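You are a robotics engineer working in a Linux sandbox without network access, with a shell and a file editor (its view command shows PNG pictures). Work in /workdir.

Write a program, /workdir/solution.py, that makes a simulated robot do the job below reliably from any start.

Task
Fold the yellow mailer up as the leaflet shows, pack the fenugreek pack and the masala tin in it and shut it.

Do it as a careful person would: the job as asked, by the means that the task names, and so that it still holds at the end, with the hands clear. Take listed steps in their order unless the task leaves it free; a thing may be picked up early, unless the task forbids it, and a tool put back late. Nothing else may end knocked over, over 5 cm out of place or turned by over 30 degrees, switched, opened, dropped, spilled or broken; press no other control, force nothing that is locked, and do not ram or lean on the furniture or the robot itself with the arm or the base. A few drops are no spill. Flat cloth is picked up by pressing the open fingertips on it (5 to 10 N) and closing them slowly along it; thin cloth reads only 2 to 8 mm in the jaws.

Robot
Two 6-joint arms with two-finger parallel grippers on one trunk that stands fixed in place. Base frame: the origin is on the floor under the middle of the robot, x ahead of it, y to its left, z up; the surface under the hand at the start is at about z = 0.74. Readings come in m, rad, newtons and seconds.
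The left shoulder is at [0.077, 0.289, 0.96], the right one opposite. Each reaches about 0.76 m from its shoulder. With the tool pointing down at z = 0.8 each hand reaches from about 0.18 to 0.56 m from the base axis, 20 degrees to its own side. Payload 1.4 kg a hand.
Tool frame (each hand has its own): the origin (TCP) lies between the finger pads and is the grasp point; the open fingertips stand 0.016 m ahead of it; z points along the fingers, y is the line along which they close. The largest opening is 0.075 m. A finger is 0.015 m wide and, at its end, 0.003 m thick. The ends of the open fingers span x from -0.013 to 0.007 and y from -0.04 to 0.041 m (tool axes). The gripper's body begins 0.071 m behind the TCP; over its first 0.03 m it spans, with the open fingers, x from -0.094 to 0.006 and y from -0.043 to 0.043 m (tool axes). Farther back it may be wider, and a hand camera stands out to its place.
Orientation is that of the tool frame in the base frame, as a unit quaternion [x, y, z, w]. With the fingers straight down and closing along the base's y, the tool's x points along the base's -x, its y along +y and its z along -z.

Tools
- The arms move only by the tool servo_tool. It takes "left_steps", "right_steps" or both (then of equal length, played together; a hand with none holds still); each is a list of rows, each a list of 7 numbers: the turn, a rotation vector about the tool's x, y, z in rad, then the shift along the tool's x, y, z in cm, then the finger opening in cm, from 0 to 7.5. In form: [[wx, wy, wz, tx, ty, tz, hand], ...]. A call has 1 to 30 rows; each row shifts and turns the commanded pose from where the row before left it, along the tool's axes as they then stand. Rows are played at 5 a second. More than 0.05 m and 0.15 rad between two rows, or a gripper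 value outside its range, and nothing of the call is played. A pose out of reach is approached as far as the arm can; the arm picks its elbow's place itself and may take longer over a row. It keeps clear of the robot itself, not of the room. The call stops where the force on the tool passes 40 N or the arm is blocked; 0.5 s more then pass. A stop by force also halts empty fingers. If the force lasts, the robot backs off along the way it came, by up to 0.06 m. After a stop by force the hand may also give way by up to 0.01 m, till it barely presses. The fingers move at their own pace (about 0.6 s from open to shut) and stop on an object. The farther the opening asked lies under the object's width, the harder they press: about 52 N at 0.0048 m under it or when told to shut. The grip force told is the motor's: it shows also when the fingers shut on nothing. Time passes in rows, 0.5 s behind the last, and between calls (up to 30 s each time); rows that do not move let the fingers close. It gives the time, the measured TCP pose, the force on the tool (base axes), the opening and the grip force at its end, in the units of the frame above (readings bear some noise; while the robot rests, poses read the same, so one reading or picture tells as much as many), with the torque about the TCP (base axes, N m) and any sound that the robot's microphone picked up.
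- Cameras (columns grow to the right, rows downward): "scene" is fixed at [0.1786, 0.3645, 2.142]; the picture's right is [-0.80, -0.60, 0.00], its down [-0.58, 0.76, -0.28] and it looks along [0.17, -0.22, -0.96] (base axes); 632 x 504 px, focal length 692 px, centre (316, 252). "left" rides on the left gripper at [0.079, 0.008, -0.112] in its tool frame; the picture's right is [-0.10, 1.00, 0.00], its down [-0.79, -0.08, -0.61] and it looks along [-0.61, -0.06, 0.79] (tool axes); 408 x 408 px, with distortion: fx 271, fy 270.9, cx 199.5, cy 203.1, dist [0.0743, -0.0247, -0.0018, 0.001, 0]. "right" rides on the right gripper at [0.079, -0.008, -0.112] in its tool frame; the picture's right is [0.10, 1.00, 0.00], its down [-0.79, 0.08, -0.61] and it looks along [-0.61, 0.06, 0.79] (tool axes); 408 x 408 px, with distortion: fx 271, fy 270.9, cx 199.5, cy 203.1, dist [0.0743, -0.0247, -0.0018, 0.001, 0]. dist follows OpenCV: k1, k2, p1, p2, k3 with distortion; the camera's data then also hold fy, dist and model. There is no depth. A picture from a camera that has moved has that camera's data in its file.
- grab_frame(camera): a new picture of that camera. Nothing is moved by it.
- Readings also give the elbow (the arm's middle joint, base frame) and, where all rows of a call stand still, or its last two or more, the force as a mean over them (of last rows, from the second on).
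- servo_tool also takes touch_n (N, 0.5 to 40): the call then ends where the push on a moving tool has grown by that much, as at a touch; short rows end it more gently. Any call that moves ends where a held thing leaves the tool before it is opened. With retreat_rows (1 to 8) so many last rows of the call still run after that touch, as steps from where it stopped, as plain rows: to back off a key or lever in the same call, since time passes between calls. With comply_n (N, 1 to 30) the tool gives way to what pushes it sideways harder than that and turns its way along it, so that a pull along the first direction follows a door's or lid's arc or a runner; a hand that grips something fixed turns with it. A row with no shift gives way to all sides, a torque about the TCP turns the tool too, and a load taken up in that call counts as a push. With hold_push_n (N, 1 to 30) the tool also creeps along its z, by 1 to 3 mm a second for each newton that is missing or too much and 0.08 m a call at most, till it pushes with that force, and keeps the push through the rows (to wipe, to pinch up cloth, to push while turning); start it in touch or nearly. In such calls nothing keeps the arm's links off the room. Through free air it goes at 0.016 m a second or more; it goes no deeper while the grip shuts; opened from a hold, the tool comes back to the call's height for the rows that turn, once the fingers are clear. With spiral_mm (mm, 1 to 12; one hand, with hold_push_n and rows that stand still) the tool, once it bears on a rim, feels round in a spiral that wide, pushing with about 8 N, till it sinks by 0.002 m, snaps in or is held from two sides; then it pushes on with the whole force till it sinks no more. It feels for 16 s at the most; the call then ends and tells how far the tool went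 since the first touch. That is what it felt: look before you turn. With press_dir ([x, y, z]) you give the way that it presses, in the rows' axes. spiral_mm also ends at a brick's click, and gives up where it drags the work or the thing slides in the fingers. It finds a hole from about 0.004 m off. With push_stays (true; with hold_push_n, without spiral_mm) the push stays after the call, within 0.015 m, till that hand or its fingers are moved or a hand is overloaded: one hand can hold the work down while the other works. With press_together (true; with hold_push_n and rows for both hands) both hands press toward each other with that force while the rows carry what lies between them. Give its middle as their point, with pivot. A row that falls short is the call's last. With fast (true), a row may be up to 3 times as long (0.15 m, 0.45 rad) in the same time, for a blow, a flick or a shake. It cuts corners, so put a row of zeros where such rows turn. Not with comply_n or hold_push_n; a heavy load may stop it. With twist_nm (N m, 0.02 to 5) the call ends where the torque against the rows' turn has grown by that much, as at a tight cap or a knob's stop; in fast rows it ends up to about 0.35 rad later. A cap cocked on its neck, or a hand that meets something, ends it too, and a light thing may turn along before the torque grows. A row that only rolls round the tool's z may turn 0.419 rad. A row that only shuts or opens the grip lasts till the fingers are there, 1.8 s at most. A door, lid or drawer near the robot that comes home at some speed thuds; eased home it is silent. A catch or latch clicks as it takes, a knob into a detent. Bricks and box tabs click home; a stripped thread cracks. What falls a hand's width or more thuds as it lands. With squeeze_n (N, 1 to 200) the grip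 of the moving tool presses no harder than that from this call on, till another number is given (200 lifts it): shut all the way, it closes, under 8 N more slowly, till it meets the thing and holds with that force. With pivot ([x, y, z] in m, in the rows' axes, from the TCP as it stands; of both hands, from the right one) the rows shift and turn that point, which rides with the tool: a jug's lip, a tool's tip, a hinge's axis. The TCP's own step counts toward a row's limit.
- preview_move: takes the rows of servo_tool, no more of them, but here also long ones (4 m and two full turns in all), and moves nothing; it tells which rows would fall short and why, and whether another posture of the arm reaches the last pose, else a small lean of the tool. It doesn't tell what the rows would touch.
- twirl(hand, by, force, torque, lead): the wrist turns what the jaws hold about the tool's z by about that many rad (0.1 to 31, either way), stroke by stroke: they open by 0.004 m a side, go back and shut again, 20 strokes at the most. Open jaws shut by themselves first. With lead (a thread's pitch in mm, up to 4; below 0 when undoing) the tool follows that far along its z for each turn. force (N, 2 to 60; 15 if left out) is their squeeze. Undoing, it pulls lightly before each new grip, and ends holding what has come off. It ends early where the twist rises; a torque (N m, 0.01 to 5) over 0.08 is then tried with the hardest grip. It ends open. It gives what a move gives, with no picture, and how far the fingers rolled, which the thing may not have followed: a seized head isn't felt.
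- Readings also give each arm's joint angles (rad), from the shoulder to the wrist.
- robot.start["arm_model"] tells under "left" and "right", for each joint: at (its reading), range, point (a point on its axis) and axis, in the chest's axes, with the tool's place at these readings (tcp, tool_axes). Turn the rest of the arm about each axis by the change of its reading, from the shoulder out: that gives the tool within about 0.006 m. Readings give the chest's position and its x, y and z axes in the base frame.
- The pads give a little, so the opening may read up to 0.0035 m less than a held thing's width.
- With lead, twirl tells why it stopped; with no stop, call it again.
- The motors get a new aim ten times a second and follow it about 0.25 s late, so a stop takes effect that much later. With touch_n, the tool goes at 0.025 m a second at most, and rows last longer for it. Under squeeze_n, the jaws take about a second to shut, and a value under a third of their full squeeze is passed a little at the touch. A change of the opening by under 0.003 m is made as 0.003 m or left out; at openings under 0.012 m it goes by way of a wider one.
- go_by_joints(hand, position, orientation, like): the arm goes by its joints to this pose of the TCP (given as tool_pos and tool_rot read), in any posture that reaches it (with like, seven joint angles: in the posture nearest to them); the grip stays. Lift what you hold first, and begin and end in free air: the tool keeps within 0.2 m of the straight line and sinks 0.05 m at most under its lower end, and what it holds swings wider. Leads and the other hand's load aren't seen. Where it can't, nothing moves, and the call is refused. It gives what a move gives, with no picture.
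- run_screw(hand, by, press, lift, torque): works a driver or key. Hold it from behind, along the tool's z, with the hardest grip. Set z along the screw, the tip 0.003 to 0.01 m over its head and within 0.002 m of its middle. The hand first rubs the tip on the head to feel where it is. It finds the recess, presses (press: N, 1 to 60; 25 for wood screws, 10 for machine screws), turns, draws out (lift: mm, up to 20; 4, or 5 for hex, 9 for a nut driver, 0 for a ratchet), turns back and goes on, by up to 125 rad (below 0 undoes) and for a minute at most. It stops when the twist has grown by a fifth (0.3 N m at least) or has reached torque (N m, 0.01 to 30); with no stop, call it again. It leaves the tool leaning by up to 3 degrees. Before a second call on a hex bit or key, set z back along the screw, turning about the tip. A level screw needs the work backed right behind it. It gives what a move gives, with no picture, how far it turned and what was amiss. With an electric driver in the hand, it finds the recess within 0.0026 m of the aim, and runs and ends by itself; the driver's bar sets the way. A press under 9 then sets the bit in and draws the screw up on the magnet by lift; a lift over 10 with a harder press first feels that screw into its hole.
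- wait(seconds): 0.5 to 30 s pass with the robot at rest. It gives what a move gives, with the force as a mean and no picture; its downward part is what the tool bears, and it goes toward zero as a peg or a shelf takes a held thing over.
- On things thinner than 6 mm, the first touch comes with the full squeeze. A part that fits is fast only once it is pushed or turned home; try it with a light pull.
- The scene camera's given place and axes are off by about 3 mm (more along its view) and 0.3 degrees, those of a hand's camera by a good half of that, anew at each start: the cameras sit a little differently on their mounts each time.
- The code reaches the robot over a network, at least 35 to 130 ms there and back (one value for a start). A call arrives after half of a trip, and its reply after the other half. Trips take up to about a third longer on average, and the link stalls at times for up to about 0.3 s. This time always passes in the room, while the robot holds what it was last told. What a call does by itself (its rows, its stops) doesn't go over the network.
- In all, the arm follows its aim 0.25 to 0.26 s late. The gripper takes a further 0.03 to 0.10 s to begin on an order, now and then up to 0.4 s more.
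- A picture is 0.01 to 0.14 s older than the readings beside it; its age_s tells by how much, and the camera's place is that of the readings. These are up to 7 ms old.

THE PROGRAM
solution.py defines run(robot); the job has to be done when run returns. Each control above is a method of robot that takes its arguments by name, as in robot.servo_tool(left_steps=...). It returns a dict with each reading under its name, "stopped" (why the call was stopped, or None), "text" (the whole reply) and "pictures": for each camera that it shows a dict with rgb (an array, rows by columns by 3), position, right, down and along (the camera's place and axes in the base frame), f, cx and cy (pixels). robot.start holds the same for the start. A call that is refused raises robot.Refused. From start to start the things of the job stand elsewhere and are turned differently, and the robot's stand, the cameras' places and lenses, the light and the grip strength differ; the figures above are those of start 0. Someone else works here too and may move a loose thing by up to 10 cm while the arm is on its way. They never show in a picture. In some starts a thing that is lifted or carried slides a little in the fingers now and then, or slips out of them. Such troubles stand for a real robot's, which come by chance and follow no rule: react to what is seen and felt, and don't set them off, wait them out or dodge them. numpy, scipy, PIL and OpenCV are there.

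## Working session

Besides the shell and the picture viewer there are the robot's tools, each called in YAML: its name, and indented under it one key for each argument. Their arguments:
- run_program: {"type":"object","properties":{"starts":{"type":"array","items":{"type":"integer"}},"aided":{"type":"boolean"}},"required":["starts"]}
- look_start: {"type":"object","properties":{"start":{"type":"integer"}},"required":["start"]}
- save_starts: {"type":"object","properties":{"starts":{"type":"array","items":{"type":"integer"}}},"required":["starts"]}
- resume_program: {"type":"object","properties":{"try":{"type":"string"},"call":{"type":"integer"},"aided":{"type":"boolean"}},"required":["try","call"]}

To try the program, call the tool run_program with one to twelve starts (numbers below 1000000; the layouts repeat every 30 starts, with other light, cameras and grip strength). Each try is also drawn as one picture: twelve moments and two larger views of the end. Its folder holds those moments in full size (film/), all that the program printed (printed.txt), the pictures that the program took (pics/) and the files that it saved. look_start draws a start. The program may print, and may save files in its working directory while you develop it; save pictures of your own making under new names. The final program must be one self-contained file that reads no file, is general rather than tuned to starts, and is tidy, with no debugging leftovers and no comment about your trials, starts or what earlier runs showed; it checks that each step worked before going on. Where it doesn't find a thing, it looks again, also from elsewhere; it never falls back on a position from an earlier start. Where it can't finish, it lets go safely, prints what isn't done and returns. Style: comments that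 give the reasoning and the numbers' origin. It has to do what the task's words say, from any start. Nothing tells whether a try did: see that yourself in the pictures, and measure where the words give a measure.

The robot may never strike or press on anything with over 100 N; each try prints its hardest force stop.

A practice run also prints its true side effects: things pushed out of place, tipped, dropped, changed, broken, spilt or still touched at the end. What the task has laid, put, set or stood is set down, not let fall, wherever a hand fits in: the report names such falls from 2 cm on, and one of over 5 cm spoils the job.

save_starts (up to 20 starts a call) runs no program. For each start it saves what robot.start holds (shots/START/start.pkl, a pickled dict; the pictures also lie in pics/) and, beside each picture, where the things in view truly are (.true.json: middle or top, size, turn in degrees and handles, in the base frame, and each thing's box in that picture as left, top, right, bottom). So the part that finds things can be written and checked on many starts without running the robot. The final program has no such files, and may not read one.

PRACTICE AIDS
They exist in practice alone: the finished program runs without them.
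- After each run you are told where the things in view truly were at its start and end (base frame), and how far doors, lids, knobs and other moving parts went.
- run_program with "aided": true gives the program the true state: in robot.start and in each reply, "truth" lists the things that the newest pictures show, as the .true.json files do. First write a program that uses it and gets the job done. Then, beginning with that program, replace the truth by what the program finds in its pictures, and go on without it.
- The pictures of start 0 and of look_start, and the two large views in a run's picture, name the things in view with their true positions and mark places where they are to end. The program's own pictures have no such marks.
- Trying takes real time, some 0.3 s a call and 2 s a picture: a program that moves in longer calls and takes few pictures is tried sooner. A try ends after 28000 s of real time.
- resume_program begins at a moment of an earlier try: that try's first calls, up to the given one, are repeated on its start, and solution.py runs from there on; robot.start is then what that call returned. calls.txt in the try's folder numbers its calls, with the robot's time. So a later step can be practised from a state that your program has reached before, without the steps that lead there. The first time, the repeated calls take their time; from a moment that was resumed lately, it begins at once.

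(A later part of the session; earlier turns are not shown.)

```bash
cd /workdir; cat src/c_motion.py
```

```text
# ---------------------------------------------------------------- moving the arms
FRICTION = np.array([7, 21, 16, 12, 15, 14]) / 1000
SWEEP = np.array([350, 350, 300, 200, 170, 90])
NO_FORCE = np.zeros(3)


def joint_distance(a, b):
    return np.linalg.norm((a - b) * SWEEP, axis=-1)


class Hand:
    """One arm.  goal: the joint angles it should rest at; aim: those it is told, which lie beyond the goal by the
    joints' friction and by the give that makes the wanted force."""

    def __init__(self, side, reading):
        self.side, self.opening = side, reading[side + '_gripper_width'] * 1000
        self.fault, self.doubt = np.zeros(9), np.diag(np.square([1.2, 1.2, 1.2, 2.5, 2.5, 2.5, 6, 6, 1.5]))
        self.twist, self.offset = np.eye(3), np.zeros(3)
        self.seat, self.seats, self.load, self.sighted = np.zeros(3), [], np.zeros((0, 3)), False
        self.read(reading)
        self.restart()

    def read(self, reading):
        self.q = joints_of(self.side, reading)
        self.width = reading[self.side + '_gripper_width'] * 1000
        self.force = np.array(reading[self.side + '_ft_force'])
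        self.read_pose = frame(Rotation.from_quat(reading[self.side + '_tool_rot']).as_matrix(),
                               np.array(reading[self.side + '_tool_pos']) * 1000)

    def restart(self):
        self.aim, self.goal, self.give = self.q, self.q, np.zeros(6)

    def placed(self, q):
        """Where the tool and the links truly are at these readings."""
        pose, points = forward(self.side, q + np.radians(self.fault[:6]))
        return frame(self.twist @ pose[..., :3, :3], pose[..., :3, 3] + self.fault[6:] + self.offset), points + self.fault[6:]

    def pose(self):
        return self.placed(self.q)[0]

    def roughly(self, pose):
        q = backward(self.side, shift(-self.fault[6:]) @ pose)[0] - np.radians(self.fault[:6])
        return q, np.minimum(q - LOW, HIGH - q).min(-1)

    def joints_for(self, pose):
        return self.roughly(frame(self.twist.T @ pose[:3, :3], pose[:3, 3] - self.offset))

    def effects(self):
        """How the tool turns (degrees) and shifts (mm) with each fault."""
        axes, anchors = hinges(self.side, self.q)
        return np.block([[axes.T, np.zeros((3, 3))], [np.radians(np.cross(axes, self.pose()[:3, 3] - anchors)).T, np.eye(3)]])

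    def spread(self):
        return self.effects() @ self.doubt @ self.effects().T + np.diag(np.square([0.5] * 3 + [2] * 3))

    def learn(self, error, left):
        """A picture has shown the tool off by this error, but for the covariance left.  What the faults can explain
        of it holds everywhere; the rest holds around here."""
        pose, spread, self.sighted = self.pose(), self.spread(), True
        gain = self.doubt @ self.effects().T @ np.linalg.inv(spread)
        self.fault = self.fault + gain @ error
        self.doubt = self.doubt - gain @ (spread - left) @ gain.T + np.diag(np.square([0.04] * 6 + [0.2] * 3))
        now = self.pose()
        self.twist = from_rotvec(np.radians(error[:3])) @ pose[:3, :3] @ now[:3, :3].T @ self.twist
        self.offset = self.offset + pose[:3, 3] + error[3:] - now[:3, 3]

    def track(self, stops, point, step, swing):
        """(joints, opening, give) row by row; the tool's point goes straight from stop to stop."""
        pose, opening, give, out = self.placed(self.goal)[0], self.opening, self.give, []
        for target, wanted, force in stops:
            wanted = opening if wanted is None else wanted
            a, b = moved(pose, point), moved(target, point)
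            rotvec = to_rotvec(pose[:3, :3].T @ target[:3, :3])
            low = moved(target, finger_points(wanted))[:, 2].min() < TABLE + 15
            count = int(np.ceil(max(np.linalg.norm(b - a) / step, np.linalg.norm(rotvec) / swing,
                                    low * (a - b)[2] / 8, 1)))
            for part in np.arange(1, count + 1) / count:
                q, margin = self.joints_for(frame(pose[:3, :3] @ from_rotvec(rotvec * part), a + (b - a) * part)
                                            @ shift(-np.asarray(point)))
                if margin < -0.02:
                    raise Trouble(f'the {self.side} arm does not reach there')
                share = min(1, 14 / (softness(self.side, q) * np.linalg.norm(force) + 1e-6))
                out.append((q, opening + (wanted - opening) * part,
                            give * (1 - part) + levers(self.side, q, point) @ force * share / STIFFNESS * part))
            pose, opening, give = target, wanted, out[-1][2]
        return out

    def rows(self, track):
        """A joint that moves is led by its friction; the lead builds up within the first few mrad."""
        rows = []
        for q, opening, give in track:
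            lead = self.aim - self.goal - self.give
            lead = np.clip(lead + 8 * (q + give - self.goal - self.give),
                           np.minimum(lead, -FRICTION), np.maximum(lead, FRICTION))
            self.goal, self.give, self.opening = q, give, opening
            rows += self.rows_to(q + give + lead)
        return rows

    def rows_to(self, aim):
        aim = np.clip(aim, LOW + 0.004, HIGH - 0.004)
        start, end = forward(self.side, self.aim)[0], forward(self.side, aim)[0]
        rotvec, way = to_rotvec(start[:3, :3].T @ end[:3, :3]), end[:3, 3] - start[:3, 3]
        count = int(np.ceil(max(np.linalg.norm(way) / 49, np.linalg.norm(rotvec) / 0.148, 1)))
        self.aim = aim
        return [[*map(float, rotvec / count), *map(float, way @ start[:3, :3] @ from_rotvec(rotvec * i / count) / count / 10),
                 float(np.clip(self.opening / 10, 0, 7.5))] for i in range(count)]


class Rig:
    """Both arms, and what is known of the things around them."""

    def __init__(self, robot):
        self.robot = robot
        self.hands = {side: Hand(side, robot.start) for side in SIDES}
        self.box, self.angles = np.eye(4), dict.fromkeys(NAMES, 0)
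        self.ground, self.eye, self.holds, self.clicks = None, None, {}, 0
        self.random = np.random.default_rng(0)

    def heard(self, reply):
        self.clicks += reply['text'].count('click')
        for hand in self.hands.values():
            hand.read(reply)

    def play(self, hand, rows, hold=2, **options):
        rows = rows + [[0.] * 6 + [float(np.clip(hand.opening / 10, 0, 7.5))]] * hold
        for i in range(0, len(rows), 30):
            reply = self.robot.servo_tool(**{hand.side + '_steps': rows[i:i + 30]}, **options)
            self.heard(reply)
            if reply['stopped'] or 'out of reach' in reply['text']:
                if reply['stopped']:
                    self.resume(self.hands[other(hand.side)])
                else:
                    self.start_afresh(hand)
                hand.restart()
                why = reply['stopped'] or 'out of reach'
                raise (Slip if 'left the tool' in why else Trouble)(f'the {hand.side} arm was stopped: {why}')

    def resume(self, hand):
        """A stop makes the robot drop its aim for the resting arm too."""
        aim, hand.aim = hand.aim, hand.q
        if hand.side in self.holds:
            self.heard(self.robot.servo_tool(**{hand.side + '_steps': hand.rows_to(aim)}))
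        else:
            hand.restart()

    def start_afresh(self, hand):
        """After a row has fallen short, only a move to a given pose tells where the arm is being sent."""
        try:
            self.heard(self.robot.go_by_joints(
                hand=hand.side, position=list(hand.read_pose[:3, 3] / 1000 + 0.004 * Z),
                orientation=list(Rotation.from_matrix(hand.read_pose[:3, :3]).as_quat())))
        except self.robot.Refused:
            pass

    def move(self, hand, stops, point=TIP, step=30, swing=0.09, hold=2, **options):
        """stops: poses in the floor's frame, or (pose, opening), or (pose, opening, force in the floor's axes)."""
        stops = [(*stop, NO_FORCE)[:3] if isinstance(stop, tuple) else (stop, None, NO_FORCE) for stop in stops]
        stops = [(self.box @ pose, opening, self.box[:3, :3] @ force) for pose, opening, force in stops]
        self.play(hand, hand.rows(hand.track(stops, point, step, swing)), hold, **options)

    def wait(self, seconds):
        for part in np.diff(np.linspace(0, seconds, int(np.ceil(seconds / 30)) + 1)):
            self.heard(self.robot.wait(seconds=float(part)))

    def at(self, hand):
        return inverse(self.box) @ hand.pose()

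    def settle(self, hand, within=1.5, point=TIP):
        """Take up what the joints lack of their goal; one that has to turn back first crosses its friction."""
        way = np.sign(hand.aim - hand.goal - hand.give)
        for _ in range(4):
            lack = hand.goal - hand.q
            if np.linalg.norm(lack @ levers(hand.side, hand.q, point)) * 1000 < within:
                return
            lack *= abs(lack) > 0.0012
            back = (lack != 0) & (np.sign(lack) != way)
            way = np.where(lack != 0, np.sign(lack), way)
            self.play(hand, hand.rows_to(hand.aim + lack + back * way * FRICTION * 1.1), 1)

    def shortfall(self, hand):
        """The further force (floor's axes) that it would take to bring the fingertips to their goal."""
        arms = levers(hand.side, hand.q, TIP)
        return np.linalg.solve(arms.T @ (arms / STIFFNESS[:, None]), (hand.goal - hand.q) @ arms) @ self.box[:3, :3]

    def insist(self, hand, way, first, last, most, **options):
        """Follow a way from one of its keys to another, half a key at a time, each time adding most of the force that
        was lacking.  That force turns with the card that is pushed."""
        push = NO_FORCE
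        for step in np.arange(first, last, 0.5):
            stops = [way.at(step + more) for more in (0.125, 0.25, 0.375, 0.5)]
            with suppress(Slip):
                self.move(hand, [(pose, opening, axes @ push) for pose, opening, axes, _ in stops], step=12, hold=0, **options)
            push = push + 0.6 * self.shortfall(hand) @ stops[-1][2]
            push *= most / max(np.linalg.norm(push), most)

    def room(self, hand, q, things, openings):
        """Clearance (mm) of an arm in these postures from things (a tree of points), table, trunk and the other arm."""
        pose, points = hand.placed(q)
        local = moved(inverse(pose), things.data).astype(np.float32)
        hull = moved(pose, np.vstack([CORNERS, finger_points(openings.max()), hand.load]))
        lowest = np.minimum(hull[..., 2] - TABLE, self.ground.above(hull)).min(-1)
        links, load = things.query(bones(points)[:, 6:])[0].min(-1), things.query(moved(pose, hand.load))[0].min(-1, initial=99)
        return np.minimum.reduce([np.minimum(body_gap(local), finger_gap(local, openings[:, None])).min(-1), lowest, load - 5,
                                  links - LINK, trunk_gap(pose) + 5, np.minimum(q - LOW, HIGH - q).min(-1) * 300,
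                                  arms_gap(hand.side, q, self.hands[other(hand.side)].q)])

    def route(self, hand, end, opening):
        """Straight legs in joint space to a posture.  Trees of legs grow from both ends till they meet, first toward
        postures that back off from the ends, then at random.  The room asked for grows from what there is at the
        ends to 20 mm, or to less where no such way turns up."""
        things = moved(self.box, cloud(self.angles))
        things = cKDTree(np.vstack([things[things[:, 2] > TABLE + 4], (0, 0, 0)]))
        ends = np.array([hand.goal, end])
        least = np.r_[[self.room(hand, q[None], things, np.array([width]))[0] for q, width in zip(ends, (hand.opening, opening))]]

        def advance(a, b, wanted):
            """The free postures on the leg from a to b, and whether they are all of it."""
            q = np.linspace(a, b, int(joint_distance(a, b) / 20) + 2)[1:]
            far = joint_distance(q[:, None], ends)
            asked = np.minimum(wanted, (np.minimum(least * wanted / 28, least - 4) + wanted / 200 * far).min(-1))
            widths = np.interp(far[:, 0] / (far.sum(1) + 1e-6), (0.3, 0.7), (hand.opening, opening))
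            for first in range(0, len(q), 8):
                some = slice(first, first + 8)
                tight = self.room(hand, q[some], things, widths[some]) < asked[some]
                if tight.any():
                    return list(q[:max(first + tight.argmax() - 1, 0)]), False
            return list(q), True

        def grow(tree, target, wanted):
            way = min(tree, key=lambda way: joint_distance(way[-1], target))
            more, there = advance(way[-1], target, wanted)
            tree += [way + more] * bool(more)
            return way + more, there

        def shortened(way, wanted):
            legs, at = [], 0
            while at < len(way) - 1:
                at = next((i for i in range(len(way) - 1, at + 1, -2) if advance(way[at], way[i], wanted)[1]), at + 1)
                legs.append(way[at])
            return legs

        poses, trees = forward(hand.side, ends)[0], [[[q]] for q in ends]
        vias = backward(hand.side, np.concatenate([poses] + [backed for far in (50, 110) for backed in
                                                             (poses @ shift(-far * Z), shift(far * Z) @ poses)]))[0]
        for i in range(1200):
            wanted, side = (20, 12, 7, 7)[i // 300], i % 2
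            via = vias[i] if i < len(vias) else ends[0] + (end - ends[0]) * self.random.random() + self.random.normal(0, 60 + i % 300, 6) / SWEEP
            way = grow(trees[side], via, wanted)[0]
            rest, there = grow(trees[1 - side], way[-1], wanted)
            if there:
                return shortened((way + rest[-2::-1])[::1 - 2 * side], wanted)
        raise Trouble(f'no free way for the {hand.side} arm')

    def travel(self, hand, pose, opening, pace=1.0, squeeze=200, tries=2):
        """Through free air to a pose in the base frame; the jaws change midway."""
        hand.twist, hand.offset = np.eye(3), np.zeros(3)
        end, margin = hand.joints_for(pose)
        if margin < 0:
            raise Trouble(f'the {hand.side} arm does not reach there')
        track, start = [], hand.goal
        for via in self.route(hand, end, opening):
            poses = forward(hand.side, np.linspace(start, via, 9))[0]
            count = max(np.linalg.norm(np.diff(poses[:, :3, 3], axis=0), axis=1).sum() / 42,
                        np.linalg.norm(np.diff(poses[:, :3, :3], axis=0), axis=(1, 2)).sum() / 0.18) / pace
            track += [*np.linspace(start, via, int(count) + 2)[1:], via]
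            start = via
        widths = np.interp(np.linspace(0, 1, len(track)), (0.3, 0.7), (hand.opening, opening))
        try:
            self.play(hand, hand.rows([(q, w, np.zeros(6)) for q, w in zip(track, widths)]), 1, squeeze_n=squeeze)
        except Trouble as trouble:
            if not tries or 'out of reach' not in str(trouble):
                raise
            self.travel(hand, pose, opening, pace / 2, squeeze, tries - 1)
        if tries and joint_distance(hand.q, hand.goal) > 30:
            note('desync', joint_distance(hand.q, hand.goal))
            hand.restart()
            self.travel(hand, pose, opening, pace, squeeze, tries - 1)
```

```bash
cd /workdir; cat src/a_geometry.py
```

```text
from contextlib import suppress

import cv2
import numpy as np
from scipy.linalg import block_diag
from scipy.optimize import least_squares
from scipy.spatial import cKDTree
from scipy.spatial.transform import Rotation

LEFT, RIGHT = 'left', 'right'
SIDES = (LEFT, RIGHT)
SIGN = {LEFT: -1, RIGHT: 1}
X, Y, Z = np.eye(3)
TABLE = 740.0
HALF = 1.5


# ---------------------------------------------------------------- frames
def unit(v):
    v = np.asarray(v, float)
    return v / np.maximum(np.linalg.norm(v, axis=-1, keepdims=True), 1e-12)


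def cos(degrees):
    return np.cos(np.radians(degrees))


def sin(degrees):
    return np.sin(np.radians(degrees))


def frame(axes=np.eye(3), origin=(0, 0, 0)):
    axes, origin = np.asarray(axes, float), np.asarray(origin, float)
    pose = np.zeros(np.broadcast_shapes(axes.shape[:-2], origin.shape[:-1]) + (4, 4))
    pose[..., :3, :3], pose[..., :3, 3], pose[..., 3, 3] = axes, origin, 1
    return pose


def shift(by):
    return frame(origin=by)


def spin(axis, radians):
    """Rotation matrices about one unit axis."""
    k = np.cross(np.eye(3), axis)
    a = np.asarray(radians, float)[..., None, None]
    return np.eye(3) + np.sin(a) * k + (1 - np.cos(a)) * (k @ k)


def turn(axis, degrees, about=(0, 0, 0)):
    return shift(about) @ frame(spin(axis, np.radians(degrees))) @ shift(-np.asarray(about, float))


def from_rotvec(v):
    return spin(unit(v), np.linalg.norm(v))


def to_rotvec(axes):
    return Rotation.from_matrix(axes).as_rotvec()


def moved(pose, points):
    points = np.asarray(points, float)
    if points.ndim == 1:
        return pose[..., :3, :3] @ points + pose[..., :3, 3]
    return points @ np.swapaxes(pose[..., :3, :3], -1, -2) + pose[..., None, :3, 3]


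def inverse(pose):
    back = np.swapaxes(pose[..., :3, :3], -1, -2)
    return frame(back, -(back @ pose[..., :3, 3:])[..., 0])


def lying(x, y, yaw):
    """Frame of something that lies on the table, at the middle of the card's thickness."""
    x, y, yaw = np.broadcast_arrays(x, y, yaw)
    return frame(spin(Z, np.radians(yaw)), np.stack([x, y, np.full(x.shape, TABLE + HALF)], -1))


def place_of(pose):
    return np.array([pose[0, 3], pose[1, 3], np.degrees(np.arctan2(pose[1, 0], pose[0, 0]))])


# ---------------------------------------------------------------- the arms
ROOT = {LEFT: np.array([60., 300, 960]), RIGHT: np.array([60., -300, 960])}
LINKS = np.array([(20, 0, 0), (0, 0, 264), (-60, 0, 245), (0, 0, 74.)])
WRIST = np.array([-44, 0, -166.3])
MOTOR = np.array([-66., 0, 0])
LOW = np.array([-2.58, -1.536, 0.35, -1.536, -1.536, -2.06])
HIGH = np.array([2.58, 2.06, 3.054, 1.536, 1.536, 2.06])
STIFFNESS = np.array([80, 80, 80, 10, 10, 10.])


def joints_of(side, reading):
    q, sign = reading[side + '_joint angles'], 1 if side == RIGHT else -1
    return np.array([sign * q[0], q[1], q[3], q[4], sign * (q[5] - np.pi / 2), sign * q[6]])


def forward(side, q):
    """Tool pose and the five points shoulder, elbow, forearm's end, wrist, wrist motor."""
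    heading = spin(Z, q[..., 0])
    points = [ROOT[side] + heading @ LINKS[0]]
    for i in (1, 2, 3):
        axes = heading @ spin(Y, q[..., 1:i + 1].sum(-1))
        points.append(points[-1] + axes @ LINKS[i])
    points.append(points[-1] + axes @ MOTOR)
    axes = axes @ spin(X, q[..., 4]) @ spin(Z, q[..., 5])
    return frame(axes, points[3] - axes @ WRIST), np.stack(points, -2)


def backward(side, pose):
    """Joint angles for tool poses, and how far (rad) they stay inside the joints' ranges."""
    x, y, z = np.moveaxis(moved(pose, WRIST) - ROOT[side], -1, 0)
    heading = np.arctan2(y, x)
    m = spin(Z, -heading) @ pose[..., :3, :3]
    dip = np.arctan2(m[..., 0, 2], m[..., 2, 2]) % (2 * np.pi)
    out, up = np.hypot(x, y) - LINKS[0, 0] - LINKS[3, 2] * np.sin(dip), z - LINKS[3, 2] * np.cos(dip)
    upper, fore = np.linalg.norm(LINKS[1:3], axis=1)
    bend = np.arccos(np.clip((out ** 2 + up ** 2 - upper ** 2 - fore ** 2) / (2 * upper * fore), -1, 1))
    shoulder = np.arctan2(out, up) - np.arctan2(fore * np.sin(bend), upper + fore * np.cos(bend))
    elbow = bend - np.arctan2(LINKS[2, 0], LINKS[2, 2])
    q = np.stack([heading, shoulder, elbow, dip - shoulder - elbow, -np.arcsin(np.clip(m[..., 1, 2], -1, 1)),
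                  np.arctan2(m[..., 1, 0], m[..., 1, 1])], -1)
    return q, np.minimum(q - LOW, HIGH - q).min(-1)


def hinges(side, q):
    """The joints' axes and a point on each."""
    pose, at = forward(side, q)
    heading = spin(Z, q[..., 0])
    bend, swing = heading[..., 1], (heading @ spin(Y, q[..., 1:4].sum(-1)))[..., 0]
    return (np.stack([heading[..., 2], bend, bend, bend, swing, pose[..., :3, 2]], -2),
            np.concatenate([0 * at[..., :1, :] + ROOT[side], at[..., (0, 1, 2, 3, 3), :]], -2))


def levers(side, q, point):
    """Motion (m per rad) of a point of the tool for each joint."""
    axes, anchors = hinges(side, q)
    return np.cross(axes, moved(forward(side, q)[0], point)[..., None, :] - anchors) / 1000


def softness(side, q):
    """How far (degrees per N) the hand tips over when its fingertips press down."""
    pose, at = forward(side, q)
    arms = (moved(pose, TIP)[..., None, :] - at) @ spin(Z, q[..., 0])
    ahead = (arms[..., :3, 0] / STIFFNESS[1:4]).sum(-1)
    aside = arms[..., 3, 1] * np.cos(q[..., 1:4].sum(-1)) / STIFFNESS[4]
    return np.degrees(np.hypot(ahead, aside) / 1000)


# ---------------------------------------------------------------- the hand's shape
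TIP = np.array([2., 0, 16])
FINGER = np.array([(-60, -80, 24), (-43, -46, 17), (-19, -30, 7.5), (4, -13, 3.5), (16, -2, 3.)])
FINGER_BACK = 7.0
LINK = 42
BLOCKS = np.array([[(-94, -45, -101), (8, 45, -60)], [(68, -24, -136), (100, 24, -104)],
                   [(-14, -8, -130), (70, 8, -115)], [(-76, -32, -198), (-12, 32, -100)]], float)
BONES = np.array([np.interp(np.r_[0:1:6j, 1.2:2:6j, 2.33:4:6j], range(5), one) for one in np.eye(5)]).T


def lattice(low, high, step):
    axes = [np.linspace(a, b, int(np.ceil((b - a) / step)) + 1) for a, b in zip(low, high)]
    return np.stack(np.meshgrid(*axes), -1).reshape(-1, len(axes))


CORNERS = np.vstack([lattice(a, b, 999) for a, b in BLOCKS])
BULK = np.vstack([lattice(a, b, 34) for a, b in BLOCKS])


def finger_points(opening):
    return np.array([(x, s * (opening / 2 + y), z) for s in (1, -1) for z, edge, thick in FINGER
                     for x in (edge, FINGER_BACK) for y in (0, thick)])


HULL = np.vstack([CORNERS, finger_points(50)[1::2]])


def finger_gap(points, opening):
    """Distance of points (tool axes) from the fingers, never overrated."""
    x, y, z = np.moveaxis(points, -1, 0)
    out = abs(y) - opening / 2
    edge, thick = np.interp(z, FINGER[:, 0], FINGER[:, 1]), np.interp(z, FINGER[:, 0], FINGER[:, 2])
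    return np.maximum.reduce([z - FINGER[-1, 0], FINGER[0, 0] - z, x - FINGER_BACK, 0.75 * (edge - x),
                              -out, out - thick])


def body_gap(points):
    x, y, z = np.moveaxis(points, -1, 0)
    return np.minimum.reduce([np.maximum(np.maximum(abs(x - c[0]) - h[0], abs(y - c[1]) - h[1]), abs(z - c[2]) - h[2])
                              for c, h in zip(BLOCKS.mean(1), (BLOCKS[:, 1] - BLOCKS[:, 0]) / 2)])


def bones(points):
    """Points along upper arm (6), forearm (6), wrist (3) and wrist motor (3)."""
    return BONES @ points


GUARDED = np.vstack([CORNERS, finger_points(75).reshape(2, len(FINGER), 4, 3)[:, (0, -1), 1::2].reshape(-1, 3)])


def trunk_gap(pose):
    """Room between the hand and where it may not go: the robot's stand and the arms' feet, which the robot refuses
    to come within 22 mm of, and the room's side walls."""
    x, y, z = np.moveaxis(moved(pose, GUARDED), -1, 0)
    stand = np.linalg.norm(np.maximum([x - 146, abs(y) - 426, z - 851], 0), axis=0)
    foot = np.linalg.norm([x - 60, abs(y) - 300, np.maximum(z - 980, 0)], axis=0) - 51
    return np.minimum.reduce([stand - 22, foot - 22, x - 40, y + 570, 720 - y]).min(-1)


# ---------------------------------------------------------------- the blank
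def mirrored(half):
    return half + [(-u, v) for u, v in half[::-1]]


def blank():
    """name: (parent, point on the crease, direction away from the crease, outline)."""
    panels = {'floor': (None, (0, 61.5), (0, -1), mirrored([(103.2, -61.5), (103.2, 61.5)])),
              'front wall': ('floor', (0, -61.5), (0, -1), mirrored([(100, -61.5), (100, -124.5)])),
              'back wall': ('floor', (0, 61.5), (0, 1), mirrored([(100, 61.5), (100, 125)])),
              'lid': ('back wall', (0, 125), (0, 1), mirrored([(92, 125), (92, 243)])),
              'flap': ('lid', (0, 243), (0, 1), mirrored([(87, 243), (87, 280), (81, 294), (67, 300)]))}
    ear = [(100, 66), (153, 66), (157, 70), (157, 106), (133, 119), (100, 122)]
    for side, s in ((LEFT, -1), (RIGHT, 1)):
        for name, parent, outline in (
                ('front ear', 'front wall', [(u, -v) for u, v in ear]),
                ('back ear', 'back wall', ear),
                ('outer wall', 'floor', [(103.2, -61.5), (166.3, -61.5), (166.3, 61.5), (103.2, 61.5)]),
                ('wall top', side + ' outer wall', [(166.3, -58.5), (173, -58.5), (173, 58.5), (166.3, 58.5)]),
                ('inner wall', side + ' wall top', [(173, -58.5), (235, -56), (235, 56), (173, 58.5)]),
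                ('wing', 'lid', [(92, 125), (110, 135), (130, 156), (146, 180), (146, 217), (92, 236)])):
            panels[side + ' ' + name] = (parent, (s * outline[0][0], 0), (s, 0), [(s * u, v) for u, v in outline])
    return panels


def anticlockwise(outline):
    p = np.array(outline, float)
    q = np.roll(p, -1, 0)
    return p if (p[:, 0] * q[:, 1] - p[:, 1] * q[:, 0]).sum() > 0 else p[::-1]


WALL_PARTS = (' outer wall', ' wall top', ' inner wall')
PANELS = blank()
NAMES = list(PANELS)
INDEX = {name: i for i, name in enumerate(NAMES)}
OUTLINE = {name: anticlockwise(panel[3]) for name, panel in PANELS.items()}
OUTWARD = {name: unit(np.roll(p, -1, 0) - p)[:, ::-1] * (1, -1) for name, p in OUTLINE.items()}


def flat(p):
    p = np.asarray(p, float)
    return np.concatenate([p, np.zeros(p.shape[:-1] + (1,))], -1)


def crease(name):
    """A point on a panel's crease, the direction away from it and the axis it folds up about."""
    point, out = flat(PANELS[name][1]), flat(PANELS[name][2])
    return point, out, np.cross(out, Z)


def outside(name, p):
    """How far points of the flat blank lie outside a panel (below 0: inside)."""
    return (p[..., :2] @ OUTWARD[name].T - (OUTWARD[name] * OUTLINE[name]).sum(1)).max(-1)


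def folded(angles):
    """Every panel's frame in the box's."""
    poses = []
    for name in NAMES:
        point, _, axis = crease(name)
        poses.append((poses[INDEX[PANELS[name][0]]] if poses else np.eye(4)) @ turn(axis, angles.get(name, 0), point))
    return np.array(poses)


def rim(outline, step):
    """Points along an outline and its outward normals there."""
    points, normals = [], []
    for a, b in zip(outline, np.roll(outline, -1, 0)):
        count = int(np.ceil(np.linalg.norm(b - a) / step))
        points += [a + (b - a) * (i + 0.5) / count for i in range(count)]
        normals += [unit(b - a)[::-1] * (1, -1)] * count
    return flat(points), flat(normals)


def dots(name):
    inner = lattice(OUTLINE[name].min(0), OUTLINE[name].max(0), 15)
    return np.vstack([flat(OUTLINE[name]), rim(OUTLINE[name], 8)[0], flat(inner[outside(name, inner) < -5])])


DOTS = np.vstack([dots(name) for name in NAMES])
DOT_PANEL = np.concatenate([np.full(len(dots(name)), i) for i, name in enumerate(NAMES)])


def carried(poses, panels, points):
    return (poses[panels, :3, :3] @ points[..., None])[..., 0] + poses[panels, :3, 3]


def cloud(angles):
    return carried(folded(angles), DOT_PANEL, DOTS)
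```

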